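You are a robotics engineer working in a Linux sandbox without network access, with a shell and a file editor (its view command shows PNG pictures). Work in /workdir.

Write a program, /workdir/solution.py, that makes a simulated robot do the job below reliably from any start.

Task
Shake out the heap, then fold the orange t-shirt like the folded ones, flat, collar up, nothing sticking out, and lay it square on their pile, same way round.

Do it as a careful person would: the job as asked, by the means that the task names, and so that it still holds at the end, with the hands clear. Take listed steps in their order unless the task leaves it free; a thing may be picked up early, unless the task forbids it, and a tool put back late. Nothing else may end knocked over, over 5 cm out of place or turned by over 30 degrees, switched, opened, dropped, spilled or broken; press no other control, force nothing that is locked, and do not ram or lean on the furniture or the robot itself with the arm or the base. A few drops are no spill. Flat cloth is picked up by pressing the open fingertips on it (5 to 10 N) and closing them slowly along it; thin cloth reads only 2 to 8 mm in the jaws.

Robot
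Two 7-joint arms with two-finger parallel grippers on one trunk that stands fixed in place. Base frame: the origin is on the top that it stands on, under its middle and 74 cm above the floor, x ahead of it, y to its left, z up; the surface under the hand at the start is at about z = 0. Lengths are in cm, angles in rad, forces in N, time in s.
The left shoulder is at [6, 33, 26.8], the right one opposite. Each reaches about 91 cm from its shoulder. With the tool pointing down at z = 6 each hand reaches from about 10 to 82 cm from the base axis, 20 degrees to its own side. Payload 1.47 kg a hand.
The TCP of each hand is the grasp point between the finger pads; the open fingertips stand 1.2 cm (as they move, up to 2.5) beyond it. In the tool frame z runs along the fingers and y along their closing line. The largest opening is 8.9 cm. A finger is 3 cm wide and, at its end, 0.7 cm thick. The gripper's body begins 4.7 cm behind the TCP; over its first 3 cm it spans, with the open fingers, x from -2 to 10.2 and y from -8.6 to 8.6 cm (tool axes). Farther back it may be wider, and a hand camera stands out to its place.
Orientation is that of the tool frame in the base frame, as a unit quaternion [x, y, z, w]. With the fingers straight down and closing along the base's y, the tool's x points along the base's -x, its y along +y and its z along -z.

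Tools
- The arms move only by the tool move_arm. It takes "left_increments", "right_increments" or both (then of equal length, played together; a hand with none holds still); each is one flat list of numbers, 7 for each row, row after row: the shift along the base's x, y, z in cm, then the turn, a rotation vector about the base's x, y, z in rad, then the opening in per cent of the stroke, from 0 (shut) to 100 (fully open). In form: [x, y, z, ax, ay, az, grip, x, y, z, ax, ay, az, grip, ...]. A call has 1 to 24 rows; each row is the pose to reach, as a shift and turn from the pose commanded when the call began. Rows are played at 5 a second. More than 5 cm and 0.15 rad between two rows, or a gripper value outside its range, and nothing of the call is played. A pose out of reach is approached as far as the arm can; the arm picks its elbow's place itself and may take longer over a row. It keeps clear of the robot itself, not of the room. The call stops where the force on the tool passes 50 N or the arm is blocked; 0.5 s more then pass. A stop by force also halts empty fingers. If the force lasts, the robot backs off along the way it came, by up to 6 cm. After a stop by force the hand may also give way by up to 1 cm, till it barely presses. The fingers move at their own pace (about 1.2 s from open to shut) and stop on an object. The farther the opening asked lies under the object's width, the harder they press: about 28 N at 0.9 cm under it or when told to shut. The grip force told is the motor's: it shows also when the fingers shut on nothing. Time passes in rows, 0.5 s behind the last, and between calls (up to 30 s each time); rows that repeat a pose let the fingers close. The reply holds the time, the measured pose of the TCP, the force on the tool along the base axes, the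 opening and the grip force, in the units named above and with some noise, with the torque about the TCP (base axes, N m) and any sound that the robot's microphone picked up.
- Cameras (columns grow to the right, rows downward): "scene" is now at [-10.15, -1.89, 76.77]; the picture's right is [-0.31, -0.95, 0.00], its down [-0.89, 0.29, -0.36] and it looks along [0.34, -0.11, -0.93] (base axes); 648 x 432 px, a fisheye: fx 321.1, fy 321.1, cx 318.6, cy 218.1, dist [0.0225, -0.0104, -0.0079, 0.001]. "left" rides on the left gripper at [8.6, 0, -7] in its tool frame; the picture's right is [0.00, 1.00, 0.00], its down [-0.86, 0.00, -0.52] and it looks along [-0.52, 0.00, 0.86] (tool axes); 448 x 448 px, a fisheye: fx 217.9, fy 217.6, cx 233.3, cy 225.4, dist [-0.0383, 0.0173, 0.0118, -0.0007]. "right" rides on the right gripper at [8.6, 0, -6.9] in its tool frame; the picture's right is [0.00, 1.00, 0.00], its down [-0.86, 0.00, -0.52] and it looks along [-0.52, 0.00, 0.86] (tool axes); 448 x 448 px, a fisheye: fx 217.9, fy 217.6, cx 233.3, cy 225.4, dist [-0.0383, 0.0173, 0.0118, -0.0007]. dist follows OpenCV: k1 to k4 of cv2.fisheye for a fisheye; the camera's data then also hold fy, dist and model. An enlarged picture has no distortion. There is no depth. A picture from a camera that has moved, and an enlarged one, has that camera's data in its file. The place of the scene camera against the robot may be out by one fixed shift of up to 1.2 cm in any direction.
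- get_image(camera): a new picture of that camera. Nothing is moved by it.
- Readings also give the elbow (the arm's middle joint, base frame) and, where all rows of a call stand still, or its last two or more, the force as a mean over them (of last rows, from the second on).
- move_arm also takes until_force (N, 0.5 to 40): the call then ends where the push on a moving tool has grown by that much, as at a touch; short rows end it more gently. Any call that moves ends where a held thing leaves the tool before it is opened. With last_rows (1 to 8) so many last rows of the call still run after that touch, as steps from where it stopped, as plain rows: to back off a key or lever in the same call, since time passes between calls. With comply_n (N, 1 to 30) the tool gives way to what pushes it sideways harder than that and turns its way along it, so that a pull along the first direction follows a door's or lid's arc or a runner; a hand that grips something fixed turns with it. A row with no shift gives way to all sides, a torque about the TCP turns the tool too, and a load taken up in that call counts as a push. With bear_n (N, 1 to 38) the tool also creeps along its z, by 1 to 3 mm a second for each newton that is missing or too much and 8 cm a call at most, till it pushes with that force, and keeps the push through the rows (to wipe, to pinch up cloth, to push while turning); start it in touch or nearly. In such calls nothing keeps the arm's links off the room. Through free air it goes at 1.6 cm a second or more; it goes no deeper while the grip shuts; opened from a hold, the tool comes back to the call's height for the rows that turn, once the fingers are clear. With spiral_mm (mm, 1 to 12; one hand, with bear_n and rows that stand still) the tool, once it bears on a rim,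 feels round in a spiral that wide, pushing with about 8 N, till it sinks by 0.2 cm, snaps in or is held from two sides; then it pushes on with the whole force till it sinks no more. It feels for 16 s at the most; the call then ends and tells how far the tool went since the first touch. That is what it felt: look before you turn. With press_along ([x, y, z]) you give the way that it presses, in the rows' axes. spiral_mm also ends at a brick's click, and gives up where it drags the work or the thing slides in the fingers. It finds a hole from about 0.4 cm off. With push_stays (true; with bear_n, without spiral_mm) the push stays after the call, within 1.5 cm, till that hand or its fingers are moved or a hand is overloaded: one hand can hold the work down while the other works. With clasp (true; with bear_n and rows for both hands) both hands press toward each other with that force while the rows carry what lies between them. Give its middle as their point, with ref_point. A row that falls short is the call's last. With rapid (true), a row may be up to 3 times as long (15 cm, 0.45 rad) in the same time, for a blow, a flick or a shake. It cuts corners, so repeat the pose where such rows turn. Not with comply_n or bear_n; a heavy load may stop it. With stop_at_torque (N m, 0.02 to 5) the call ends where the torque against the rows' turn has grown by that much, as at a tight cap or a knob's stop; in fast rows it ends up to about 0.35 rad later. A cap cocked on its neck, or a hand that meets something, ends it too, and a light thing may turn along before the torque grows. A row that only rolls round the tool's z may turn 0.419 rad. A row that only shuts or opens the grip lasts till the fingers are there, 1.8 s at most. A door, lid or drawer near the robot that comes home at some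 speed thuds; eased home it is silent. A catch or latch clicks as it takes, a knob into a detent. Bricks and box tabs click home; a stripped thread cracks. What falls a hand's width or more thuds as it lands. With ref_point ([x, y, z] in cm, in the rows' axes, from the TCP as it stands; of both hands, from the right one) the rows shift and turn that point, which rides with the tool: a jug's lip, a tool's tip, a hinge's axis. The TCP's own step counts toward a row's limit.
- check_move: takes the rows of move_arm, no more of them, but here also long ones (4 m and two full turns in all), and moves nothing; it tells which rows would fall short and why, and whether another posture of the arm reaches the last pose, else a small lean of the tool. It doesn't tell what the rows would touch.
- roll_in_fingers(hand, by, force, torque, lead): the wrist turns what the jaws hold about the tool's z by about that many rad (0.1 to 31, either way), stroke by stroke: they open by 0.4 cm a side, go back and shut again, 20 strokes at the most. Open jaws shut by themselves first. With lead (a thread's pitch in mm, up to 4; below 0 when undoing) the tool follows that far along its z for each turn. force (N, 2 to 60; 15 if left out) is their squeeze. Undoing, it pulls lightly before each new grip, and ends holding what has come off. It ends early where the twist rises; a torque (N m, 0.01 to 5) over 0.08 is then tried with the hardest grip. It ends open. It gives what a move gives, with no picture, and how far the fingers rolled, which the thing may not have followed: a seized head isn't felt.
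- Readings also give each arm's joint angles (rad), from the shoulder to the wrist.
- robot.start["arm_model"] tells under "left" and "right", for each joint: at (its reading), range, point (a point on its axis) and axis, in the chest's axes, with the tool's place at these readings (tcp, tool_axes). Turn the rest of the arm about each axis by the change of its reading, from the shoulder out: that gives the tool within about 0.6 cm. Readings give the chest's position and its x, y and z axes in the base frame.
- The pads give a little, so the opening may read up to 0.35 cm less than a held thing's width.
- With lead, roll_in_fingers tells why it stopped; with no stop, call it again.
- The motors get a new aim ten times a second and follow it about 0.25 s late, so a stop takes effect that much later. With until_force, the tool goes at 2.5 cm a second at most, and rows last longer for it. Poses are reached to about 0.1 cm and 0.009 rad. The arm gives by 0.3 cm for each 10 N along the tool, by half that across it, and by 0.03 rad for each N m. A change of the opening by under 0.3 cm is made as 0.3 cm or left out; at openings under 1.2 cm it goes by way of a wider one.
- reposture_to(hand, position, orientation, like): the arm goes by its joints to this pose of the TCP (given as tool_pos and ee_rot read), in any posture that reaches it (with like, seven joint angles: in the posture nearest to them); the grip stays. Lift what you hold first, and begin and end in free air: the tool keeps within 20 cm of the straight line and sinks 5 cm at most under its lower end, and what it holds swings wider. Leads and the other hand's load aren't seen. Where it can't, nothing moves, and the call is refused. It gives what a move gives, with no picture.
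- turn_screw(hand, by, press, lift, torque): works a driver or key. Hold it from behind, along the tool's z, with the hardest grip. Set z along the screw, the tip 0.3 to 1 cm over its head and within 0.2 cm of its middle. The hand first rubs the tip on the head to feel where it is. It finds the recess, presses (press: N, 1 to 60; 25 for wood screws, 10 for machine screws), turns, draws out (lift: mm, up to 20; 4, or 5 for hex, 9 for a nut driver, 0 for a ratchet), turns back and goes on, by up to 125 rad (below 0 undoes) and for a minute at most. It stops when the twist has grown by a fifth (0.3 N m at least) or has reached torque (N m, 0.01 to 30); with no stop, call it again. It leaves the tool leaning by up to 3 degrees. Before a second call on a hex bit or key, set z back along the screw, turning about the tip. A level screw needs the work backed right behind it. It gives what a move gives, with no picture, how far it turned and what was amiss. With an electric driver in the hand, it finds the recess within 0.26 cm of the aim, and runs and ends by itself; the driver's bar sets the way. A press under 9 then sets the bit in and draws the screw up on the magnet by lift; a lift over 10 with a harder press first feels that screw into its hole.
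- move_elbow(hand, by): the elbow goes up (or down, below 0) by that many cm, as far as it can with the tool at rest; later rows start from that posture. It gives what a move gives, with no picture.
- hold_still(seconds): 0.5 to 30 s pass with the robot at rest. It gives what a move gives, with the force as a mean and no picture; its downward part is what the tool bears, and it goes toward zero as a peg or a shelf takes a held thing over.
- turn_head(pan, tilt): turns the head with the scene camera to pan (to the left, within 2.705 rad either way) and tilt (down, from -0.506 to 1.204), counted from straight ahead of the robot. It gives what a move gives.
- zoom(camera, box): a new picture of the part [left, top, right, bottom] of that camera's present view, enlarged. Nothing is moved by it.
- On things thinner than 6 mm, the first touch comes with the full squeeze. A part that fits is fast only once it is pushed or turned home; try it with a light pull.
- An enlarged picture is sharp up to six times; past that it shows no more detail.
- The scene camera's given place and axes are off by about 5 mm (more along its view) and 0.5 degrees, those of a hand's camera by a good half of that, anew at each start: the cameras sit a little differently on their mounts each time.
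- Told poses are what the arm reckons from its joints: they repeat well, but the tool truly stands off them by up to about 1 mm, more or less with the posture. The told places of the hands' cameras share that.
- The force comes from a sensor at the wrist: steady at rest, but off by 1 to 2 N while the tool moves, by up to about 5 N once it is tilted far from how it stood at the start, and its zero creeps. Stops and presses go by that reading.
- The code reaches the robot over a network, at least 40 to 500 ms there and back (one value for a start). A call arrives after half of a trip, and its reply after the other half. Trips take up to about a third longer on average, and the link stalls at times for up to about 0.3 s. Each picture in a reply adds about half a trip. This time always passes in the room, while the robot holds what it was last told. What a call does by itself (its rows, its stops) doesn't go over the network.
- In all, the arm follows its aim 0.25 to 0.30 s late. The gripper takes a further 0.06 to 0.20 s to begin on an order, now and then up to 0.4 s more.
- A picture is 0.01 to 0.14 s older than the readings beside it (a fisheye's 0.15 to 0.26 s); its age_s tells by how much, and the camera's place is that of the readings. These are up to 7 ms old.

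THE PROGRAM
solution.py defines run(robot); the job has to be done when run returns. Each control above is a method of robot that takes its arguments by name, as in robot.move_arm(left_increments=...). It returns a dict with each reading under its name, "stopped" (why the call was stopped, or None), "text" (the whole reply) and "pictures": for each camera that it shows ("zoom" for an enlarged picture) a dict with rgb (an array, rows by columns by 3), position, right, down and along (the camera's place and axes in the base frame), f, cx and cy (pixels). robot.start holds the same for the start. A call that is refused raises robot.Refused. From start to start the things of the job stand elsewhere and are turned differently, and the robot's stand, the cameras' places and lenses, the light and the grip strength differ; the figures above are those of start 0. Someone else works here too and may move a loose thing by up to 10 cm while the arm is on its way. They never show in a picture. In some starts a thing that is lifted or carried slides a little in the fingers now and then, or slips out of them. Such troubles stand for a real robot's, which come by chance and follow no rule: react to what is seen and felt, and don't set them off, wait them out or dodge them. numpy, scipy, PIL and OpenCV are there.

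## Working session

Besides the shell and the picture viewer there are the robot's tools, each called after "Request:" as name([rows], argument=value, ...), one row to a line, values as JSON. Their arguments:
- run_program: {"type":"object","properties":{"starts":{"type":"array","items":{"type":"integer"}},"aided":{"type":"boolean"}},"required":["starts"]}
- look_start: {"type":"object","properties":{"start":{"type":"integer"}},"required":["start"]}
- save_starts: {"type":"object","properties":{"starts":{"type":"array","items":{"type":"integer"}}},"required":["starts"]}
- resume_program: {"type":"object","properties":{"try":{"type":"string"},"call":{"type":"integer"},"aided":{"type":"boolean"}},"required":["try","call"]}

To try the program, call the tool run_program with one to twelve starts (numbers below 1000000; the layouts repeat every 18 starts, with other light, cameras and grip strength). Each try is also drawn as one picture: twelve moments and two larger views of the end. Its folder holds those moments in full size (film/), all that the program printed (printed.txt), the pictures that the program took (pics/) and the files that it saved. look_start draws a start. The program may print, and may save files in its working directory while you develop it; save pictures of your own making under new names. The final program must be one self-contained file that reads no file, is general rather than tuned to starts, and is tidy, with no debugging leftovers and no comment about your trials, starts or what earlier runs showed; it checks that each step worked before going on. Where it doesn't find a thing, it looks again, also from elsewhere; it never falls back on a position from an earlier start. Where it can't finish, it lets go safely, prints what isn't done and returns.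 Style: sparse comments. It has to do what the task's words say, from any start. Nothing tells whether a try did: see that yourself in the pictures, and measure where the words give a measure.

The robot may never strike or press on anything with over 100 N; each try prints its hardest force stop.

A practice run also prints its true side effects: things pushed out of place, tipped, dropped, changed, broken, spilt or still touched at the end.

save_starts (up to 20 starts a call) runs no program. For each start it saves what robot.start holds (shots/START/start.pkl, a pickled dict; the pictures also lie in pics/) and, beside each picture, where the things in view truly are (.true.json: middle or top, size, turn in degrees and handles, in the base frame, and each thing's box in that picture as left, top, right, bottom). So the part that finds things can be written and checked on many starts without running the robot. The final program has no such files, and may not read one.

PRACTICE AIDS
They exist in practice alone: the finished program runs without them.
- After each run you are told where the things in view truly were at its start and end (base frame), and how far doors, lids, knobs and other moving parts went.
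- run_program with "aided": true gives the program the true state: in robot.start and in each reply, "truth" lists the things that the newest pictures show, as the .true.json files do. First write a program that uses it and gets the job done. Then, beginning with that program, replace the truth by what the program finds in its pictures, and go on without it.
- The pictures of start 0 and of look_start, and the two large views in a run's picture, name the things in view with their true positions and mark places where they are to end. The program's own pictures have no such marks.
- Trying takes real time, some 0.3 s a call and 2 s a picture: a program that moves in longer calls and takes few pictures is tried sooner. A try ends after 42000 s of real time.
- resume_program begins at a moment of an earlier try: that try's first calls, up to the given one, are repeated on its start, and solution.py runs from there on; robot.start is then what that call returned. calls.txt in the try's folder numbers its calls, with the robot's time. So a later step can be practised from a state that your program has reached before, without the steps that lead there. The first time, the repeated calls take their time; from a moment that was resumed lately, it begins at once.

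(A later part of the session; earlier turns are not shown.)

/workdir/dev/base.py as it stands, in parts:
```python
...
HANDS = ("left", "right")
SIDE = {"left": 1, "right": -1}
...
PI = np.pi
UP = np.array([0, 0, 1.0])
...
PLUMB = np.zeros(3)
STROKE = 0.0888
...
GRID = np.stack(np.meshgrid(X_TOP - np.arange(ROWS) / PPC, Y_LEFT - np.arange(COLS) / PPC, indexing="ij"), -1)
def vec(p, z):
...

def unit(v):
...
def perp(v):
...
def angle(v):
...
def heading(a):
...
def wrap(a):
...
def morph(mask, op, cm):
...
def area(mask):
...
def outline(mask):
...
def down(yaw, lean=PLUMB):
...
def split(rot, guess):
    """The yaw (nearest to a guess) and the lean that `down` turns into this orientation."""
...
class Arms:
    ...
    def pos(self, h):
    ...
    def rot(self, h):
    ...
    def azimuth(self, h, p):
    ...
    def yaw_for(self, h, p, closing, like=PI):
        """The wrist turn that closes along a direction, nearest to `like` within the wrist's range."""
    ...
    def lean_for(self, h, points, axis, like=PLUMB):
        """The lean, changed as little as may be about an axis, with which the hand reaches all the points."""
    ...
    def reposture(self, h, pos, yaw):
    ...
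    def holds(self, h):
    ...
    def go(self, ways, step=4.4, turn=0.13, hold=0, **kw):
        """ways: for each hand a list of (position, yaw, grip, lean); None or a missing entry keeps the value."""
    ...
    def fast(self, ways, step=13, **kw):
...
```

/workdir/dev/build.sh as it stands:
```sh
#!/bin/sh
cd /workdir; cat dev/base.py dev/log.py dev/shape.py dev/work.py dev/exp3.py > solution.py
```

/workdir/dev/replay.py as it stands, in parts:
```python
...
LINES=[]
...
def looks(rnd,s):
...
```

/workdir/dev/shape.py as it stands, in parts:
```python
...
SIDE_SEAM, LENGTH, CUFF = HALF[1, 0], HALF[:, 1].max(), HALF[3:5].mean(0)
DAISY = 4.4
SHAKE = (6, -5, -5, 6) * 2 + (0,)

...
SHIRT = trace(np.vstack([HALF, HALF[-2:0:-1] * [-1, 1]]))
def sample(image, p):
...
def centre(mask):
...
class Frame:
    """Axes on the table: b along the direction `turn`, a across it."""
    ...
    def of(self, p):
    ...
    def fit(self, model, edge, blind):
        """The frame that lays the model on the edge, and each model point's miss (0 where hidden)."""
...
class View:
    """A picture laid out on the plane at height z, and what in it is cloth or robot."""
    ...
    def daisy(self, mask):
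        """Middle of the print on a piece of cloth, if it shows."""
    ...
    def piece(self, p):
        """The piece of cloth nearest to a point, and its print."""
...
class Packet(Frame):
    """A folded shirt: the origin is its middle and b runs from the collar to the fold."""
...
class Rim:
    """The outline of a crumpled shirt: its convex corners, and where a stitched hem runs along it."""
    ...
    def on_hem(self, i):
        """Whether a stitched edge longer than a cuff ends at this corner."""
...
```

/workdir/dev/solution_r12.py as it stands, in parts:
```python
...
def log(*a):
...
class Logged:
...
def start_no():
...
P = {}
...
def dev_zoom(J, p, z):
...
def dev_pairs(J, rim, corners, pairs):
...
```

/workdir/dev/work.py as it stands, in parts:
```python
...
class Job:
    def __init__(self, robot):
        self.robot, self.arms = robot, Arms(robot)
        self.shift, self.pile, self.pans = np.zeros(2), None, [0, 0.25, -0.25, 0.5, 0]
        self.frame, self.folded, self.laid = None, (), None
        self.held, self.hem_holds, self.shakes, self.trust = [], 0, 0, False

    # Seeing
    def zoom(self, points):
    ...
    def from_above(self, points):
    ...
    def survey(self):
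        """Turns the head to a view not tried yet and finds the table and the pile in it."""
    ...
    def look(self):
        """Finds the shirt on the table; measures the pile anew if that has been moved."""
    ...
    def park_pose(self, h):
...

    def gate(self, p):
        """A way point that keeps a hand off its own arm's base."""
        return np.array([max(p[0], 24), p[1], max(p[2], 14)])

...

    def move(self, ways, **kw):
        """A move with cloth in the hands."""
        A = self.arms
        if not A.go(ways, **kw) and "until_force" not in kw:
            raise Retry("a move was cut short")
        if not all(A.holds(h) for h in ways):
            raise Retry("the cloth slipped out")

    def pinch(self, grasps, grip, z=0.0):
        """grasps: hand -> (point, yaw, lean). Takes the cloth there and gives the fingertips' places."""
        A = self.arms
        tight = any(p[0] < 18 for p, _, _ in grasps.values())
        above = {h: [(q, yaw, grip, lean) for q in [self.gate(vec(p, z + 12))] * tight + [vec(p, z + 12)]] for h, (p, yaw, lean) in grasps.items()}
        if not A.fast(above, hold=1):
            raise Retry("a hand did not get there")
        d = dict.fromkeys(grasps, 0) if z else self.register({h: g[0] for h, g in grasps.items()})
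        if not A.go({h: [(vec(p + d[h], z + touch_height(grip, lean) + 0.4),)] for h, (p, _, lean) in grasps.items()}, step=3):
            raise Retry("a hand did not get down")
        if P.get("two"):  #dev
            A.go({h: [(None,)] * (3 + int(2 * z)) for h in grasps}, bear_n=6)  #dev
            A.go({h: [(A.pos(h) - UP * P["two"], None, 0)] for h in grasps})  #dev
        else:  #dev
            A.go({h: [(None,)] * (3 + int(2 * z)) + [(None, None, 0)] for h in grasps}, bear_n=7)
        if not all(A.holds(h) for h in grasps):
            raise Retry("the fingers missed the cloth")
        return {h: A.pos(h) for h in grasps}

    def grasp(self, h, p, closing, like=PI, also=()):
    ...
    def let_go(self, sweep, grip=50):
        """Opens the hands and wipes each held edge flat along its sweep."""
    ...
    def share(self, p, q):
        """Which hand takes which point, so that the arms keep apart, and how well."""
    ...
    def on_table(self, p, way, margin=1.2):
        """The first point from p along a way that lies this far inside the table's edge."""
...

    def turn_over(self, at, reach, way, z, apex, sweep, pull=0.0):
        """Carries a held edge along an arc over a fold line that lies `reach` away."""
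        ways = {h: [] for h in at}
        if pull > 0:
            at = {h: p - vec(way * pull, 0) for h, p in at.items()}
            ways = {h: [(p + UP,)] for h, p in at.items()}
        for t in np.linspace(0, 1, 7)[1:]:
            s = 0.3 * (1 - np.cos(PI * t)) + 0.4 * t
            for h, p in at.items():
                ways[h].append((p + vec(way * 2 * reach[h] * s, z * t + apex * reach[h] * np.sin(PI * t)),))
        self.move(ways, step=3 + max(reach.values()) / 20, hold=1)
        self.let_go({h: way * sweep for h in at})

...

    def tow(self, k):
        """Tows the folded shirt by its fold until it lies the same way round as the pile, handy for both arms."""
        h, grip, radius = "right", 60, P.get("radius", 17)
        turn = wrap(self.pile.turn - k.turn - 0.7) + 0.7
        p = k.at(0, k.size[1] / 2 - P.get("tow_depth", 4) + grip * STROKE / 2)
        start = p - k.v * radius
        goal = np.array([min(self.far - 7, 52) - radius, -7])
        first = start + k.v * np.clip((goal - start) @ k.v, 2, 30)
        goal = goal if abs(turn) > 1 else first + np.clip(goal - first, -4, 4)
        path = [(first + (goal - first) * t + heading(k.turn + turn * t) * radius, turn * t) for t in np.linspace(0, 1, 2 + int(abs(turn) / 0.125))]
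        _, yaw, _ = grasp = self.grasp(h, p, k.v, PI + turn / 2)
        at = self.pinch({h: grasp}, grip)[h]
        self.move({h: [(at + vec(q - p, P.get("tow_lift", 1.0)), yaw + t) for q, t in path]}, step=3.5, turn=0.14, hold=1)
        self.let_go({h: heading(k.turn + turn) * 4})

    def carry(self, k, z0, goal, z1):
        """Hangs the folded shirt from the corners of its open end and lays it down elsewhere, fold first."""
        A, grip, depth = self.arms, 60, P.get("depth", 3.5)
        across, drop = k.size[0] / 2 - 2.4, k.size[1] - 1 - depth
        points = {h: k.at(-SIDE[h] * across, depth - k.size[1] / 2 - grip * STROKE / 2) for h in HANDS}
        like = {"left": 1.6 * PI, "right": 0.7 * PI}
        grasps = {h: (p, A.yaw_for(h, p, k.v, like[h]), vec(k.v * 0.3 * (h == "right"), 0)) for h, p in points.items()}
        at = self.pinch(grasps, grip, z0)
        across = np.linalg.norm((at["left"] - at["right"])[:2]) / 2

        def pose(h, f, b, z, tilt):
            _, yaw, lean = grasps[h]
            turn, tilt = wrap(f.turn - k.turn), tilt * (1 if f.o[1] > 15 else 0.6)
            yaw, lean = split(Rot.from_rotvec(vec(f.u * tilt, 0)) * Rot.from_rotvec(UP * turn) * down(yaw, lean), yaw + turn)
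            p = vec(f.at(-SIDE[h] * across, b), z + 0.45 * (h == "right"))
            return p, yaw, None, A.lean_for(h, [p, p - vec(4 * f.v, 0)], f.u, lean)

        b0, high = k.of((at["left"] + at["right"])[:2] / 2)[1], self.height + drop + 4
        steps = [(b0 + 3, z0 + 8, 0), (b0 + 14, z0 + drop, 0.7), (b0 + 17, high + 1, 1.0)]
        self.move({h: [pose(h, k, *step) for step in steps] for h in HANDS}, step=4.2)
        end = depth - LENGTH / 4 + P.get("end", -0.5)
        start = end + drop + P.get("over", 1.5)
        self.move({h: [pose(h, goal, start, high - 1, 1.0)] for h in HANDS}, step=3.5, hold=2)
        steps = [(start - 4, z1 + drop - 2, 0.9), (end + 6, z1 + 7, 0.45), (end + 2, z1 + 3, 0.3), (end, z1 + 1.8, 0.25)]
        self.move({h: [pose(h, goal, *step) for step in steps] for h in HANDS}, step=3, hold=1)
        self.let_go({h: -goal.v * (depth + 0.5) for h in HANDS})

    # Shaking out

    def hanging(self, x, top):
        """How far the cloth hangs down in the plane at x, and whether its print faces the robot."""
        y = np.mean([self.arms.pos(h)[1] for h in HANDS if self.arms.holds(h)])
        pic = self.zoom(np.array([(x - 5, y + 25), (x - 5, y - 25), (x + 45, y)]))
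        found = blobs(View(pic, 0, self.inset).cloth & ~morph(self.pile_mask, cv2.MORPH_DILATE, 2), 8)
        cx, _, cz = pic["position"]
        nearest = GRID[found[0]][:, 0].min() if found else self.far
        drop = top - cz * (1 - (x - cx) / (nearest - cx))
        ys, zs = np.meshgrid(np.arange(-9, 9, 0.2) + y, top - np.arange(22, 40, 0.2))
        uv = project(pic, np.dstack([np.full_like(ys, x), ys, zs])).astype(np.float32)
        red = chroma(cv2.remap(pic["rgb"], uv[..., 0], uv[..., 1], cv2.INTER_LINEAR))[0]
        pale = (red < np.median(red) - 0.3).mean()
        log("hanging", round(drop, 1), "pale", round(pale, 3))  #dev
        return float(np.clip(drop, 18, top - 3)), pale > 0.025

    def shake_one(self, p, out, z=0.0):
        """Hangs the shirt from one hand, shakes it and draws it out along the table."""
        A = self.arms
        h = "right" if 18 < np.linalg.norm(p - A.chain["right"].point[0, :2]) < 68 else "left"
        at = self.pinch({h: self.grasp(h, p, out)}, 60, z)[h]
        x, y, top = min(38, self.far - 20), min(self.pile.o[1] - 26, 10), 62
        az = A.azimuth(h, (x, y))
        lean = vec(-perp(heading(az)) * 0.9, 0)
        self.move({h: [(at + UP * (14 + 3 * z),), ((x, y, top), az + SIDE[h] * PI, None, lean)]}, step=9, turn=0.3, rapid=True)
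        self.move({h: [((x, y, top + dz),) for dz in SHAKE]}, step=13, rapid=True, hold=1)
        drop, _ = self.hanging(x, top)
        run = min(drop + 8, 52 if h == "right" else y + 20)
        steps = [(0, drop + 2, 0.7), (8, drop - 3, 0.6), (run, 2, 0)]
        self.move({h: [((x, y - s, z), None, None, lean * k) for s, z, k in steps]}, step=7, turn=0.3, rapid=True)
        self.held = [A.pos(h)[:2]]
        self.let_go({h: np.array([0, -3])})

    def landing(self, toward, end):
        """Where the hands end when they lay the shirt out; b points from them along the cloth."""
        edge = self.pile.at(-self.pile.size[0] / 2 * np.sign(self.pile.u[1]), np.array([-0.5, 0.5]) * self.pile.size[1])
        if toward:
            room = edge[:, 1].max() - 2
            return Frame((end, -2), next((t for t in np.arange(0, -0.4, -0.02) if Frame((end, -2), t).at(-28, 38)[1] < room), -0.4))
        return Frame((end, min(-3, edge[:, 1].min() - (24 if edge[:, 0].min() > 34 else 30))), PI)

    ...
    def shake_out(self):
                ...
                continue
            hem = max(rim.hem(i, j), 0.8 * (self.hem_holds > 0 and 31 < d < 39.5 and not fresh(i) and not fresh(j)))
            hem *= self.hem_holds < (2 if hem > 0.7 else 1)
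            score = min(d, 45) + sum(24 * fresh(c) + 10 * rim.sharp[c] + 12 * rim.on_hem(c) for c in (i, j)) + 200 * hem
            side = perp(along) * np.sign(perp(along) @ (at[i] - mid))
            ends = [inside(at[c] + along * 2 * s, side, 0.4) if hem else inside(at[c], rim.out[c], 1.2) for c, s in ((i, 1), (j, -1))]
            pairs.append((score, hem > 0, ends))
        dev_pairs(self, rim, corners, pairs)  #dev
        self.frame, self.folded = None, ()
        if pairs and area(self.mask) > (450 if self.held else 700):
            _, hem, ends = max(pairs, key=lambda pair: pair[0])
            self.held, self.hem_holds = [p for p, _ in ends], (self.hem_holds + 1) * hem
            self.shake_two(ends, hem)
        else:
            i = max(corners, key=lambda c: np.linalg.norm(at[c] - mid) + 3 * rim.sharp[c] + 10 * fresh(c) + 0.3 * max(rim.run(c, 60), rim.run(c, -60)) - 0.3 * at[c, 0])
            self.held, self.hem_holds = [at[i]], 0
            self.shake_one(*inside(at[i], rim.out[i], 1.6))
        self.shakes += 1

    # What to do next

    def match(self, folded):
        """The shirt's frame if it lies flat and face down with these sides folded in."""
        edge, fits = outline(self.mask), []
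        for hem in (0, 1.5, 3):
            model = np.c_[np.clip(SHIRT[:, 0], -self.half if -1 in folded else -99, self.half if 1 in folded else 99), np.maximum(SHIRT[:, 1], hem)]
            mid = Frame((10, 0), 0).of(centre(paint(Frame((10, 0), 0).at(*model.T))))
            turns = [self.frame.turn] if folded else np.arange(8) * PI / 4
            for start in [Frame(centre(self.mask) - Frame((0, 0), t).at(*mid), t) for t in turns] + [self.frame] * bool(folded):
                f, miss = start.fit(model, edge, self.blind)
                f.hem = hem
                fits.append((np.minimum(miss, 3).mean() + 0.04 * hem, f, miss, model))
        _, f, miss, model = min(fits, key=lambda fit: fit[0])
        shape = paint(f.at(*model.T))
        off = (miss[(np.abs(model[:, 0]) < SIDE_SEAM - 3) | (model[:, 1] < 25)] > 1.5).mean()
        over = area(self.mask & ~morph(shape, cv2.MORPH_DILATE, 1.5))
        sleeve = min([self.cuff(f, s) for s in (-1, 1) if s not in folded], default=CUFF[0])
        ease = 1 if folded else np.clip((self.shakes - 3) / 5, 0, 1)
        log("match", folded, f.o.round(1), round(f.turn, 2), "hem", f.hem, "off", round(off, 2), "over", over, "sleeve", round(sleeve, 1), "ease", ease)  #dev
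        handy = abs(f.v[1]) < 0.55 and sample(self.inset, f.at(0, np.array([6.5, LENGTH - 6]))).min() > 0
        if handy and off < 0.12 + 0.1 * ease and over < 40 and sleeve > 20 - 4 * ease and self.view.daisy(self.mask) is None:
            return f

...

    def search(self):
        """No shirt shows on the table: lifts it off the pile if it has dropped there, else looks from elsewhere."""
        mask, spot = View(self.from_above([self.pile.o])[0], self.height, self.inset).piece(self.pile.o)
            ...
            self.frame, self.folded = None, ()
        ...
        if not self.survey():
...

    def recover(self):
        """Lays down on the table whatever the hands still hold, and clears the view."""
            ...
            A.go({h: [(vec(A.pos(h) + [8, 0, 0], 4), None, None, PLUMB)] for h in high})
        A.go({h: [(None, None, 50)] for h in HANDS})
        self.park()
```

View /workdir/pics/m.png

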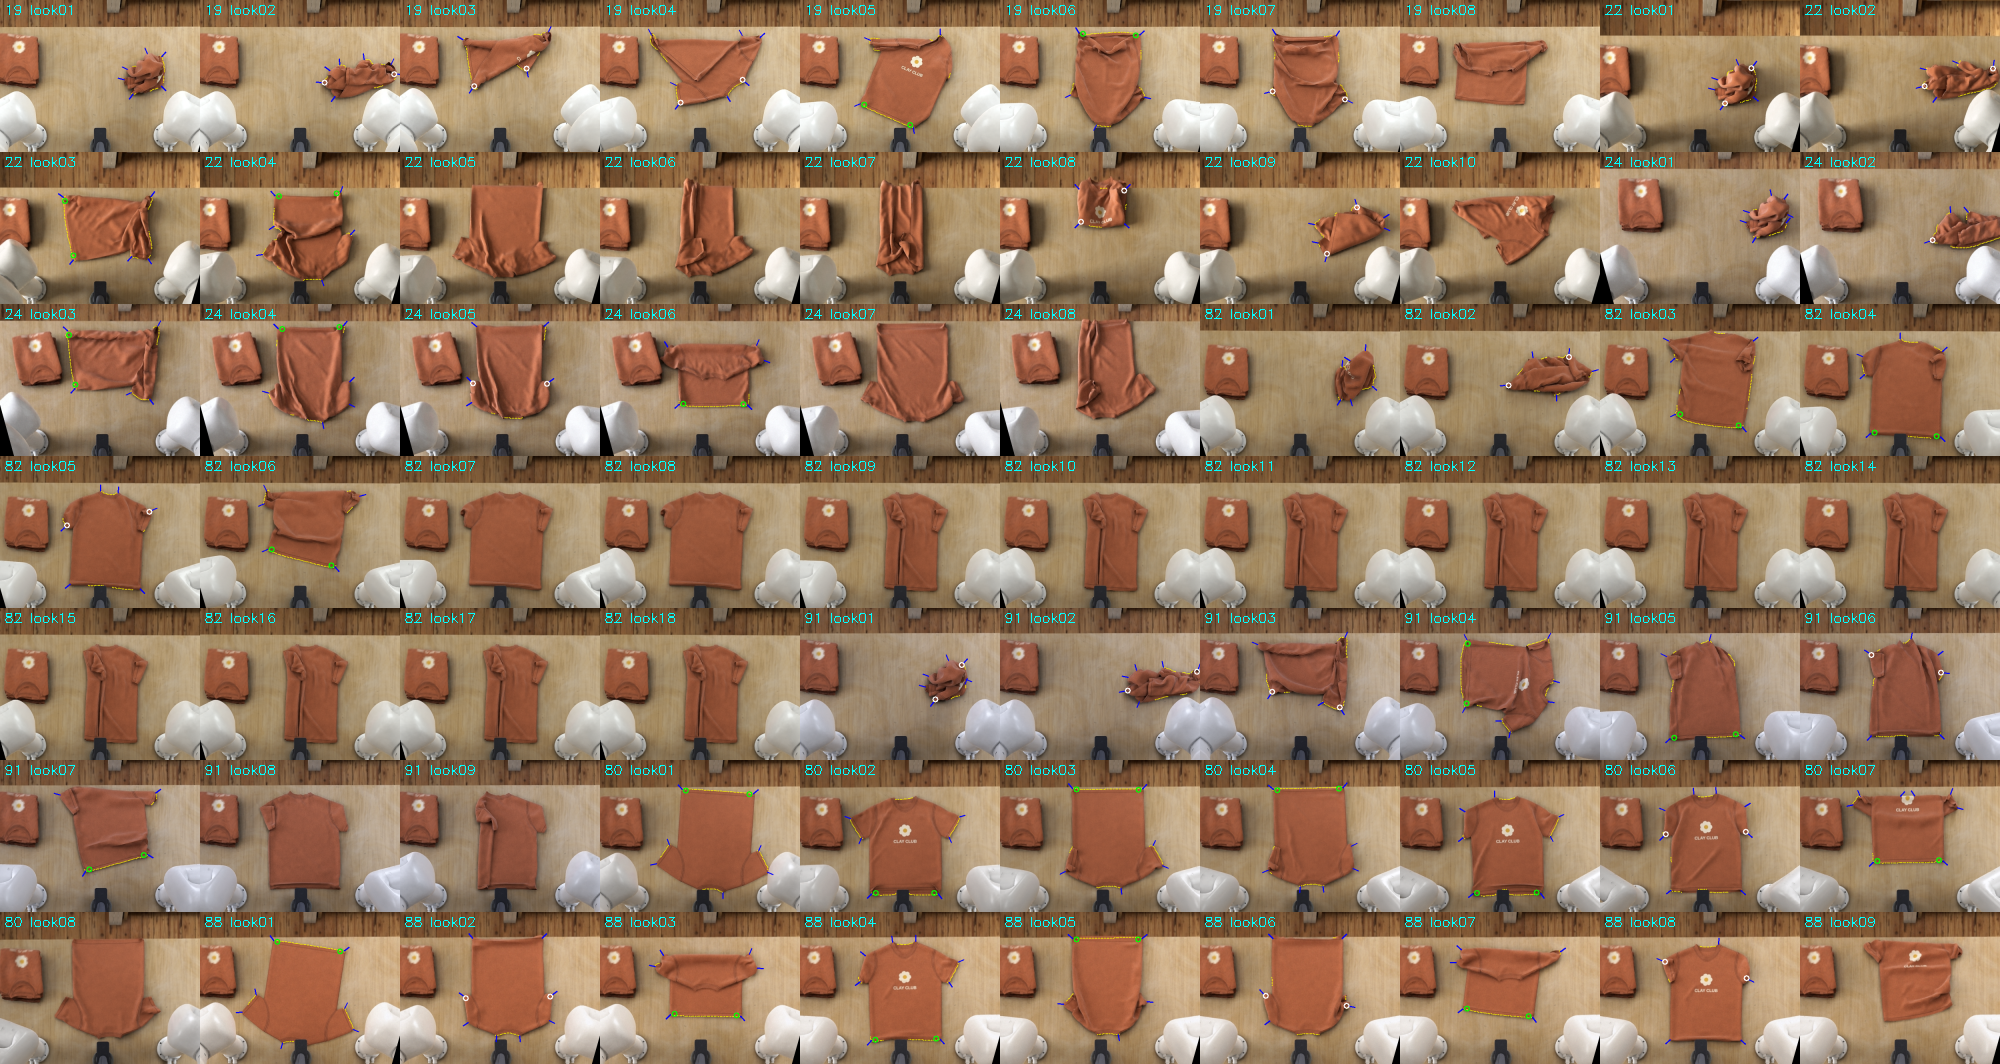

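```bash
cd /workdir/dev; cp work.py work_r12.py; cp shape.py shape_r12.py; cp base.py base_r12.py; python3 - <<'EOF'
import re
s=open('work.py').read()
def rep(a,b,n=1):
    global s
    assert s.count(a)==n,(s.count(a),a)
    s=s.replace(a,b)
def block(start,end,new):
    global s
    i=s.index(start); j=s.index(end,i) if end else len(s)
    s=s[:i]+new+s[j:]

rep('''        self.frame, self.folded, self.laid = None, (), None
        self.held, self.hem_holds, self.shakes, self.trust = [], 0, 0, False
''','''        self.frame, self.folded, self.laid = None, (), False
        self.held, self.hold, self.shakes, self.trust = [], None, 0, False
''')
block('    def gate(self, p):','    def move(self','''    def gate(self, points):
        """Way points that keep the hands off their arms' bases without bringing them together."""
        out = 21 - min(p[0] for p in points.values())
        return {h: [np.array([p[0] + out * (p[0] < 45), p[1], max(p[2], 14)])] * int(out > 3) for h, p in points.items()}

    def park(self, hands=HANDS, lift=10):
        A = self.arms
        up = {h: A.pos(h) - A.rot(h).apply(UP * lift * (A.pos(h)[2] < 25)) for h in hands}
        A.fast({h: [(p,) for p in [up[h]] * 2 * (lift > 0) + via] + [(*self.park_pose(h), 50, PLUMB)] for h, via in self.gate(up).items()})
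        for h in hands:
            if abs(A.r[h + "_joint angles"][2]) > 0.7 or np.linalg.norm(A.pos(h) - self.park_pose(h)[0]) > 2:
                A.reposture(h, *self.park_pose(h))

''')
rep('''        tight = any(p[0] < 18 for p, _, _ in grasps.values())
        above = {h: [(q, yaw, grip, lean) for q in [self.gate(vec(p, z + 12))] * tight + [vec(p, z + 12)]] for h, (p, yaw, lean) in grasps.items()}
        if not A.fast(above, hold=1):
''','''        above = {h: vec(p, z + 12) for h, (p, _, _) in grasps.items()}
        via = self.gate(above)
        if not A.fast({h: [(q, yaw, grip, lean) for q in via[h] + [above[h]]] for h, (_, yaw, lean) in grasps.items()}, hold=1):
''')
block('        if P.get("two"):','        if not all(A.holds(h) for h in grasps)','''        A.go({h: [(None,)] * (3 + int(2 * z)) + [(None, None, 0)] for h in grasps}, bear_n=7)
''')
block('    def turn_over(self','    def tow(self','''    def turn_over(self, at, arcs, way, sweep, pull=0.0):
        """Carries a held edge over a fold line. arcs: hand -> (distance to that line, rise, final height)."""
        ways = {h: [] for h in at}
        if pull > 0:
            at = {h: p - vec(way * pull, 0) for h, p in at.items()}
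            ways = {h: [(p + UP,)] for h, p in at.items()}
        for t in np.linspace(0, 1, 7)[1:]:
            s = 0.3 * (1 - np.cos(PI * t)) + 0.4 * t
            for h, (reach, rise, z) in arcs.items():
                ways[h].append((at[h] + vec(way * 2 * reach * s, z * t + rise * np.sin(PI * t)),))
        self.move(ways, step=3 + max(arcs.values())[0] / 20, hold=1)
        self.let_go({h: way * sweep for h in at})

    def extent(self, f, s, b, most):
        """How far out to one side the cloth reaches at b."""
        a = np.arange(14, most + 0.1, 0.1)
        return a[sample(self.mask | self.blind, f.at(s * a, b))].max(initial=14)

    def fold_side(self, f, s):
        grip, depth, way = 55, 3.0, -s * f.u
        gap = grip * STROKE
        free = lambda p: sample(self.inset, p) > 2.2 and p[0] > 16
        low = next((b for b in np.arange(4 + f.hem, 14, 0.25) if free(f.at(s * SIDE_SEAM, b))), 14)
        edges = (CUFF[1], CUFF[0]), (low, SIDE_SEAM + 1)
        at_cuff, at_hem = (f.at(s * (self.extent(f, s, b, most) - depth + gap / 2), b) for b, most in edges)
        points, _ = self.share(at_cuff, at_hem)
        reach = {h: s * f.of(p)[0] - gap / 2 - self.half for h, p in points.items()}
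        arcs = {h: (reach[h], max(0.7 * reach[h], 4.2), P.get("side_z", 1.3) + 0.7 * (p is at_cuff) * len(self.folded)) for h, p in points.items()}
        pull = 0 if self.folded or f.v[0] > 0 else np.clip(f.at(0, 42)[1] * np.sign(way[1]) - 1, 0, 6)
        at = self.pinch({h: self.grasp(h, p, way, also=[p - way * pull, p + way * 2 * reach[h]]) for h, p in points.items()}, grip)
        self.frame, self.folded = Frame(f.o - way * (gap / 2 + pull), f.turn), (*self.folded, s)
        self.turn_over(at, arcs, way, 4.5, pull)

    def fold_half(self, f):
        grip, both = 65, np.array([-8, 8])
        gap = grip * STROKE
        free = lambda p: sample(self.inset, p) > 1.2 and p[0] + 1.3 * max(abs(p[1]) - 3, 0) > 10.7
        b = next((b for b in np.arange(LENGTH - 5.1, 38, -0.5) if all(map(free, f.at(both, b + gap / 2)))), 38)
        points, _ = self.share(*f.at(both, b + gap / 2))
        at = self.pinch({h: self.grasp(h, p, f.v, 1.6 * PI) for h, p in points.items()}, grip)
        self.frame, reach = Frame(f.at(0, gap / 2), f.turn), b - P.get("crease", 23.8) - f.hem / 2
        self.turn_over(at, dict.fromkeys(at, (reach, 0.8 * reach, P.get("half_z", 2.0))), -f.v, LENGTH - b + P.get("half_sweep", 0.5))

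''')
rep('''heading(k.turn + turn) * 4})''','''heading(k.turn + turn) * P.get("tow_sweep", 2)})''')
rep('''P.get("tow_depth", 4)''','''P.get("tow_depth", 3)''')
block('    def carry(self','    # Shaking out','''    def carry(self, k):
        """Hangs the folded shirt from the corners of its open end and lays it on the pile, fold first."""
        A, pile = self.arms, self.pile
        depth = P.get("depth", 4) + np.clip(k.spot[1] + k.size[1] / 2 - COLLAR_TO_DAISY, 0, 2.5)
        grip, across, drop = (depth + 1.5) / STROKE, k.size[0] / 2 - 2.4, k.size[1] - 1 - depth
        points = {h: k.at(-SIDE[h] * across, depth - k.size[1] / 2 - grip * STROKE / 2) for h in HANDS}
        like = {"left": 1.6 * PI, "right": 0.7 * PI}
        grasps = {h: (p, A.yaw_for(h, p, k.v, like[h]), vec(k.v * 0.3 * (h == "right"), 0)) for h, p in points.items()}
        at = self.pinch(grasps, grip)
        across = np.linalg.norm((at["left"] - at["right"])[:2]) / 2

        def pose(h, f, b, z, tilt):
            _, yaw, lean = grasps[h]
            turn = wrap(f.turn - k.turn)
            yaw, lean = split(Rot.from_rotvec(vec(f.u * tilt, 0)) * Rot.from_rotvec(UP * turn) * down(yaw, lean), yaw + turn)
            p = vec(f.at(-SIDE[h] * across, b), z + 0.45 * (h == "right" and z < self.height + 4))
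            return p, yaw, None, A.lean_for(h, [p, p - vec(4 * f.v, 0)], f.u, lean)

        b0, high = k.of((at["left"] + at["right"])[:2] / 2)[1], self.height + drop + 4
        steps = [(b0 + 3, 8.5, 0), (b0 + 14, drop, 0.4), (b0 + 17, high + 1, 0.6)]
        self.move({h: [pose(h, k, *step) for step in steps] for h in HANDS}, step=4.2)
        end = depth - LENGTH / 4 + P.get("end", -0.5)
        start = end + drop + P.get("over", 1.5)
        self.move({h: [pose(h, pile, start, high - 1, 1.0)] for h in HANDS}, step=3.5, hold=2)
        self.laid = True
        steps = [(start - 4, drop - 2, 0.9), (end + 6, 7, 0.45), (end + 2, 3, 0.3), (end, 1.8, 0.25)]
        self.move({h: [pose(h, pile, b, self.height + z, tilt) for b, z, tilt in steps] for h in HANDS}, step=3, hold=1)
        self.let_go({h: -pile.v * (depth + 0.5) for h in HANDS})

''')
rep('''    def hanging(self, x, top):
        """How far the cloth hangs down in the plane at x, and whether its print faces the robot."""''','''    def hanging(self, x, top, below=0):
        """How far the cloth hangs down in the plane at x, and whether the print, this far below the hands, faces the robot."""''')
rep('(x + 45, y)]))','(x + 80, y)]))')
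rep('top - np.arange(22, 40, 0.2))','top - below + np.arange(-9, 7, 0.2))')
rep('''        self.held = [A.pos(h)[:2]]
''','''        self.held = [A.pos(h)[:2]]
''')
block('    def landing(self','    # What to do next','''    def landing(self, collar_far, hem_least, room):
        """The frame in which the shirt is to lie, on the table and clear of the pile."""
        edge = self.pile.at(-self.pile.size[0] / 2 * np.sign(self.pile.u[1]), np.array([-0.5, 0.5]) * self.pile.size[1])
        if collar_far:
            o = np.clip(self.far - LENGTH, 9, 14), -2
            return Frame(o, next((t for t in np.arange(0, -0.4, -0.02) if Frame(o, t).at(-CUFF[0] - 3, 40)[1] < edge[:, 1].max() - 2), -0.4))
        room = max(room, 24 if edge[:, 0].min() > 34 else 30)
        return Frame((np.clip(self.far - 1, hem_least, 62), min(-3, edge[:, 1].min() - room)), PI)

    def shake_two(self, ends, hold):
        """Stretches the shirt between two points, shakes it and lays it out; by the hem or the shoulders, face down."""
        A, x, top = self.arms, 34, 55
        points, _ = self.share(*(p for p, _ in ends))
        out = {h: next(o for q, o in ends if q is p) for h, p in points.items()}
        turn = wrap(PI / 2 - angle(points["left"] - points["right"]))
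        grasps = {h: self.grasp(h, p, out[h], PI - (0.9 + SIDE[h] * (A.azimuth(h, p) + turn)) / 2) for h, p in points.items()}
        at = self.pinch(grasps, 55)
        span = np.linalg.norm(at["left"] - at["right"]) / 2 - 1
        f = Frame((x, self.landing(False, 0, 0).o[1]), PI)

        def pose(h, f, b, z, tilt):
            away = 1 if f.v[0] < 0 else -1
            p = vec(f.at(away * SIDE[h] * span, b), z)
            lean = A.lean_for(h, [p, p + vec(-3 * f.v, 2)], f.u if z > 10 else f.v, vec(f.u * tilt, 0))
            return p, grasps[h][1] + turn + angle(-away * f.v), None, lean

        self.move({h: [(at[h] + UP * 10,), pose(h, f, 0, top, -0.4)] for h in HANDS}, step=9, turn=0.3, rapid=True)
        self.move({h: [(A.pos(h) + [0, SIDE[h] * (31 - span), 0],)] for h in HANDS}, step=1.3, until_force=2.5)
        span = (A.pos("left") - A.pos("right"))[1] / 2 - 0.3
        self.move({h: [(pose(h, f, 0, top, -0.4)[0] + UP * dz,) for dz in SHAKE] for h in HANDS}, step=13, turn=0.3, rapid=True, hold=2)
        by_hem = hold == "hem"
        line = 2.5 if by_hem else P.get("line", 45)
        length = max(line, LENGTH - line)
        drop, toward = self.hanging(x, top, abs(line - LENGTH + COLLAR_TO_DAISY))
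        log("span", round(2 * span, 1), hold)  #dev
        toward = P.pop("toward", toward)  #dev
        if hold and drop > length - 6:
            self.frame, self.hold = self.landing(toward == by_hem, 59.3 if by_hem else 56, span + 9), hold
            f = Frame(self.frame.at(0, line), self.frame.turn + PI * (not by_hem))
            start, drop, tilt = length + 1, length, 0.2 * (not toward)
        else:
            f = Frame((min(self.far - 8, 22 + drop), self.landing(False, 0, span + 9).o[1]), PI)
            start, tilt = f.o[0] - 11, 0.2
        steps = [(start, drop + 4, 0.4), (start - 5, drop - 2.5, 0.4), (4, 4.5, tilt), (0, P.get("lay_z", 0.7), tilt)]
        self.move({h: [pose(h, f, *step) for step in steps] for h in HANDS}, step=5.5, turn=0.3, rapid=True, hold=1)
        self.held = [A.pos(h)[:2] for h in HANDS]
        jaws = {h: heading(A.yaw[h] + PI / 2) for h in HANDS}
        self.let_go({h: P.get("lay_sweep", 4.5) * d * np.sign(d @ ((0, 0.7 * SIDE[h]) - f.v)) for h, d in jaws.items()})

    def inside(self, p, out, depth):
        """A grasp at an edge that faces `out`."""
        return self.on_table(p - unit(out) * depth, -unit(out)), unit(out)

    def other_end(self, edge):
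        """The hold by the shoulders after one by the hem, and the other way round."""
        start = Frame(centre(self.mask) - self.frame.v * 26, self.frame.turn)
        f, _ = start.fit(SHIRT, edge, self.blind)
        f = f if abs(wrap(f.turn - start.turn)) < 0.4 else start
        hold, (a, b), (out_a, out_b) = ("shoulders", P.get("shoulder", (14.5, 48)), (0.45, 0.89)) if self.hold == "hem" else ("hem", (SIDE_SEAM, -1), (0, -1))
        ends = []
        for s in (-1, 1):
            p = edge[np.linalg.norm(edge - f.at(s * a, b), axis=1).argmin()] - f.u * s * 2 * (hold == "hem")
            ends.append(self.inside(p, f.u * s * out_a + f.v * out_b, 0.5))
        return [(300, hold, ends)] * int(np.linalg.norm(ends[0][0] - ends[1][0]) > 23)

    def shake_out(self):
        """Takes the shirt by its hem if that shows, by its shoulders next, else by the corners that promise to open it most."""
        edge = outline(self.mask)
        rim = Rim(self.mask, self.zoom(np.array([edge.min(0) - 2, edge.max(0) + 2, edge[edge[:, 0].argmin()]])))
        at, mid = rim.edge, centre(self.mask)
        off_pile = ~sample(morph(self.pile_mask, cv2.MORPH_DILATE, 3), at)
        free = off_pile & (at[:, 0] + 1.3 * np.maximum(np.abs(at[:, 1]) - 3, 0) > 10) & (at[:, 0] > 5)
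        corners = [i for i in rim.corners if free[i]] or list(rim.corners)
        fresh = lambda i: all(np.linalg.norm(at[i] - q) > 12 for q in self.held)
        pairs = self.other_end(at[free]) if self.hold and area(self.mask) > 1200 else []
        for i, j in combinations(corners, 2):
            d, along = np.linalg.norm(at[i] - at[j]), unit(at[j] - at[i])
            if d < 24 or self.share(at[i], at[j])[1] < 15:
                continue
            hem = rim.hem(i, j) * (fresh(i) or fresh(j))
            score = min(d, 45) + sum(24 * fresh(c) + 10 * rim.sharp[c] + 12 * rim.on_hem(c) for c in (i, j)) + 150 * hem
            side = perp(along) * np.sign(perp(along) @ (at[i] - mid))
            ends = [self.inside(at[c] + along * 2 * s, side, 0.4) if hem else self.inside(at[c], rim.out[c], 1.2) for c, s in ((i, 1), (j, -1))]
            pairs.append((min(score, 299), "hem" if hem else None, ends))
        dev_pairs(self, rim, corners, pairs)  #dev
        self.frame, self.folded, self.hold = None, (), None
        if pairs and area(self.mask) > (450 if self.held else 700):
            _, hold, ends = max(pairs, key=lambda pair: pair[0])
            self.held = [p for p, _ in ends]
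            self.shake_two(ends, hold)
        else:
            i = max(corners, key=lambda c: np.linalg.norm(at[c] - mid) + 3 * rim.sharp[c] + 10 * fresh(c) + 0.3 * max(rim.run(c, 60), rim.run(c, -60)) - 0.3 * at[c, 0])
            self.held = [at[i]]
            self.shake_one(*self.inside(at[i], rim.out[i], 1.6))
        self.shakes += 1

''')
block('        sleeve = min([self.cuff','    def search(self)','''        sleeve = min([self.extent(f, s, CUFF[1], CUFF[0]) for s in (-1, 1) if s not in folded], default=CUFF[0])
        torso = shape & (np.abs(f.of(GRID)[..., 0]) < SIDE_SEAM) & ~self.blind
        bare = 1 - self.mask[torso].mean()
        ease = 1 if folded else np.clip((self.shakes - 4) / 5, 0, 1)
        log("match", folded, f.o.round(1), round(f.turn, 2), "hem", f.hem, "off", round(off, 2), "over", over, "sleeve", round(sleeve, 1), "bare", round(bare, 3), "ease", ease)  #dev
        handy = abs(f.v[1]) < 0.55 and sample(self.inset, f.at(0, np.array([6.5, LENGTH - 6]))).min() > 0
        flat = off < 0.12 + 0.1 * ease and over < 40 and (folded or sleeve > 16.5 and bare < 0.06 + 0.04 * ease)
        if handy and flat and self.view.daisy(self.mask) is None:
            return f

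    def neat(self, k):
        log("packet", k.o.round(1), round(k.turn, 2), k.size.round(1), "bulge", round(k.bulge, 1), "dent", round(k.dent, 1), "spot", k.spot.round(1), "D", round(k.spot[1] + k.size[1] / 2, 1))  #dev
        overhang = 5 * (sample(self.inset, k.at(0, -k.size[1] / 2)) < 1.5)
        width, length = k.size - (2 * self.half, LENGTH / 2 - 0.7)
        return abs(width) < 3 and -3 - overhang < length < 3 and max(k.bulge, k.dent, abs(k.spot[0])) < 2.8

    def check_pile(self):
        """Whether the shirt lies square on the pile."""
        mask, spot = View(self.from_above([self.pile.o])[0], self.height + 2, self.inset).piece(self.pile.o)
        if spot is None:
            return False
        top = Packet(mask, spot)
        log("on pile", self.pile.of(top.o).round(1), round(wrap(top.turn - self.pile.turn), 2))  #dev
        return self.neat(top) and np.abs(self.pile.of(top.o)).max() < 2.2 and abs(wrap(top.turn - self.pile.turn)) < 0.2

    def step(self, afresh=False):
        """Does the next step for the shirt as it lies now. Tells whether the job is done."""
        laid, self.laid = self.laid, False
        if laid and self.check_pile():
            return True
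        self.look()
        if self.mask is None or laid and area(self.mask) < 300:
            return self.search()
        if afresh:
            return self.shake_out()
        spot = self.view.daisy(self.mask)
        if len(self.folded) == 2 and spot is not None and self.neat(k := Packet(self.mask, spot)):
            near = k.at(0, -k.size[1] / 2)
            handy = abs(wrap(self.pile.turn - k.turn)) < 0.45 and 22 < near[0] < 46 and -16 < near[1] < 8
            return self.carry(k) if handy else self.tow(k)
        for folded in dict.fromkeys((self.folded, self.folded[:-1])):
            if f := self.match(folded):
                if not folded and P.get("force") and P["force"].pop(0):  #dev
                    break  #dev
                self.frame, self.folded, self.held, self.hold = f, folded, [], None
                if len(folded) == 2:
                    return self.fold_half(f)
                return self.fold_side(f, -folded[0] if folded else 1 if f.u[1] * (f.at(0, 42)[1] - 0.5) < 0 else -1)
        self.shake_out()

''')
rep('''            self.frame, self.folded = None, ()
            return self.shake_one''','''            self.frame, self.folded, self.hold = None, (), None
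            return self.shake_one''')
rep('''        A.go({h: [(None, None, 50)] for h in HANDS})
        self.park()''','''        apart = A.pos("left") - A.pos("right")
        away = unit(vec(apart, 0)) * np.clip(26 - np.linalg.norm(apart), 0, 16) / 2
        up = {h: A.pos(h) + UP * 10 * (A.pos(h)[2] < 25) for h in HANDS}
        A.go({h: [(None, None, 50), (up[h],), (up[h] + SIDE[h] * away,)] for h in HANDS})
        self.park(lift=0)''')
open('work.py','w').write(s)
t=open('shape.py').read().replace('DAISY = 4.4\n','COLLAR_TO_DAISY = 18.2\n'); open('shape.py','w').write(t)
EOF
cat > exp3.py <<'EOF'


VARIANTS = {}


def run(robot):
    P.update(VARIANTS.get(start_no(), {}))
    log("P", P)
    J = Job(Logged(robot))
    t0, misses = time.time(), 0
    try:
        for h in HANDS:
            J.arms.reposture(h, *J.park_pose(h))
        J.survey()
        for n in range(P.get("steps", 30)):
            if time.time() - t0 > P.get("limit", 10000) and not J.laid:
                J.look()
                log("TIME")
                break
            try:
                if J.step(afresh=misses >= 3):
                    log("DONE", n, round(time.time() - t0))
                    dev_zoom(J, J.pile.o, 4)
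                    log("end", J.robot.truth)
                    if not P.pop("again", 0):
                        return
                    J.frame, J.folded = None, ()
                    J.shake_one(J.pile.at(0, 4.4), J.pile.v, J.height + 1.5)
                misses = 0
            except Retry as e:
                log("RETRY", e)
                misses += 1
                J.recover()
                if misses >= 6:
                    break
        log("left", J.robot.truth)
    except Exception:
        import traceback
        log(traceback.format_exc())
EOF
./build.sh; cat > t9.py <<'EOF'
"""t9.py ROUND starts: match figures for the unfolded shirt at each recorded look, against the truth"""
from replay import *
import multiprocessing as mp
rnd=int(sys.argv[1])
def one(s):
    out=[]
    for n,J,t in looks(rnd,s):
        if J.mask is None or S.area(J.mask)<1300: continue
        J.shakes=0; LINES.clear(); f=J.match(())
        out.append(f"{s}.{n} open {t and t['lies_open']} area {S.area(J.mask):.0f} {'OK' if f else '--'} daisy {J.view.daisy(J.mask) is not None} "+LINES[-1][9:])
    return out
for o in mp.Pool(2).map(one,[int(v) for v in sys.argv[2].split(',')]): print('\n'.join(o))
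EOF
time python3 t9.py 12 19,22,24,82,91,80,88 | sort -k3,3n
```

```text
24.3 open 0.68 area 1319 -- daisy False [49.3 20.5] 4.74 hem 0 off 0.09 over 11.76 sleeve 17.2 bare 0.172 ease 0.0
82.6 open 0.68 area 1328 -- daisy False [20.1 -1.8] -0.08 hem 0 off 0.28 over 0.12 sleeve 21.7 bare 0.147 ease 0.0
80.7 open 0.69 area 1309 -- daisy False [19.7 -4.2] 0.02 hem 3 off 0.0 over 1.4 sleeve 24.3 bare 0.116 ease 0.0
88.9 open 0.73 area 1402 -- daisy True [ 21.3 -10. ] 0.08 hem 0 off 0.24 over 0.0 sleeve 22.0 bare 0.086 ease 0.0
19.7 open 0.74 area 1339 -- daisy False [ 18.6 -16.7] 0.68 hem 0 off 0.42 over 16.56 sleeve 14.0 bare 0.25 ease 0.0
22.4 open 0.74 area 1439 -- daisy False [61.1 -4.6] 3.18 hem 0 off 0.28 over 1.48 sleeve 19.7 bare 0.123 ease 0.0
91.7 open 0.74 area 1425 -- daisy False [21.3 -6.7] 0.09 hem 0 off 0.22 over 0.6 sleeve 21.8 bare 0.074 ease 0.0
91.9 open 0.74 area 1411 -- daisy False [ 7.8 -0.3] 0.01 hem 1.5 off 0.28 over 0.0 sleeve 14.0 bare 0.208 ease 0.0
19.6 open 0.75 area 1365 -- daisy False [ 40.3 -36. ] 1.65 hem 0 off 0.56 over 15.72 sleeve 25.2 bare 0.335 ease 0.0
24.8 open 0.75 area 1419 -- daisy False [67.2  1.5] 3.18 hem 3 off 0.18 over 0.0 sleeve 25.2 bare 0.191 ease 0.0
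91.5 open 0.79 area 1522 -- daisy False [ 5.7 -2.3] 0.07 hem 3 off 0.22 over 1.64 sleeve 14.0 bare 0.091 ease 0.0
91.6 open 0.8 area 1552 -- daisy False [ 6.9 -2.6] 0.01 hem 3 off 0.03 over 1.24 sleeve 15.0 bare 0.073 ease 0.0
19.5 open 0.81 area 1505 -- daisy True [62.2 -6.8] 3.16 hem 0 off 0.27 over 19.52 sleeve 14.0 bare 0.198 ease 0.0
24.5 open 0.81 area 1557 -- daisy False [67.2 -7.1] 3.09 hem 0 off 0.19 over 0.0 sleeve 19.1 bare 0.094 ease 0.0
24.4 open 0.82 area 1547 -- daisy False [66.6 -7. ] 3.11 hem 0 off 0.27 over 2.04 sleeve 18.8 bare 0.114 ease 0.0
91.4 open 0.85 area 1611 -- daisy True [43.9 22.4] 4.6 hem 0 off 0.49 over 14.28 sleeve 25.2 bare 0.156 ease 0.0
82.3 open 0.86 area 1651 -- daisy False [61.8 -9. ] 3.12 hem 0 off 0.12 over 30.64 sleeve 16.3 bare 0.064 ease 0.0
82.5 open 0.88 area 1686 OK daisy False [ 5.6 -1.5] -0.06 hem 3 off 0.04 over 0.0 sleeve 19.2 bare 0.032 ease 0.0
88.5 open 0.88 area 1609 -- daisy False [63.8 -4.2] 3.15 hem 0 off 0.21 over 0.96 sleeve 17.6 bare 0.062 ease 0.0
82.4 open 0.89 area 1697 OK daisy False [ 6.3 -2.3] -0.06 hem 1.5 off 0.02 over 0.0 sleeve 17.4 bare 0.043 ease 0.0
91.8 open 0.89 area 1710 OK daisy False [ 8.1 -1.9] 0.01 hem 1.5 off 0.05 over 0.0 sleeve 18.3 bare 0.036 ease 0.0
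22.5 open 0.9 area 1660 OK daisy False [60.9 -3.6] 3.12 hem 0 off 0.01 over 0.0 sleeve 21.0 bare 0.032 ease 0.0
82.7 open 0.9 area 1730 OK daisy False [ 6.  -2.5] -0.03 hem 3 off 0.0 over 0.0 sleeve 19.2 bare 0.014 ease 0.0
82.8 open 0.9 area 1731 OK daisy False [ 5.9 -2.5] -0.04 hem 3 off 0.0 over 0.0 sleeve 19.2 bare 0.014 ease 0.0
88.6 open 0.9 area 1692 OK daisy False [63.1 -3.4] 3.13 hem 0 off 0.0 over 0.0 sleeve 19.9 bare 0.027 ease 0.0
80.6 open 0.91 area 1743 -- daisy True [ 6.9 -3.8] 0.01 hem 1.5 off 0.05 over 0.0 sleeve 20.4 bare 0.03 ease 0.0
88.8 open 0.91 area 1728 -- daisy True [ 7.9 -3. ] -0.01 hem 1.5 off 0.0 over 0.0 sleeve 19.5 bare 0.029 ease 0.0
80.4 open 0.93 area 1781 OK daisy False [61.  -4.6] 3.16 hem 0 off 0.0 over 0.0 sleeve 19.6 bare 0.011 ease 0.0
88.2 open 0.94 area 1778 OK daisy False [62.2 -3.6] 3.15 hem 0 off 0.0 over 0.0 sleeve 21.7 bare 0.013 ease 0.0
80.5 open 0.95 area 1801 -- daisy True [ 6.  -3.8] 0.03 hem 0 off 0.03 over 0.0 sleeve 21.0 bare 0.048 ease 0.0
24.7 open 0.96 area 1819 OK daisy False [65.6 -6.8] 3.12 hem 0 off 0.02 over 0.0 sleeve 23.9 bare 0.03 ease 0.0
80.2 open 0.98 area 1872 -- daisy True [ 6.3 -2.8] 0.01 hem 0 off 0.05 over 0.0 sleeve 24.5 bare 0.043 ease 0.0
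80.3 open 0.98 area 1845 OK daisy False [60.1 -3.8] 3.16 hem 0 off 0.0 over 0.0 sleeve 20.1 bare 0.012 ease 0.0
80.8 open 0.98 area 1838 OK daisy False [61.2 -3.8] 3.15 hem 0 off 0.0 over 0.0 sleeve 23.2 bare 0.02 ease 0.0
88.4 open 0.98 area 1837 -- daisy True [ 8.9 -3. ] 0.02 hem 1.5 off 0.0 over 0.0 sleeve 23.2 bare 0.013 ease 0.0
80.1 open 1.0 area 1986 OK daisy False [58.4 -8.9] 3.08 hem 0 off 0.0 over 0.0 sleeve 25.2 bare 0.003 ease 0.0
88.1 open 1.0 area 1959 OK daisy False [57.3 -4.6] 2.99 hem 0 off 0.03 over 0.0 sleeve 25.2 bare 0.012 ease 0.0
real	0m22.680s
user	0m36.628s
sys	0m1.589s
```

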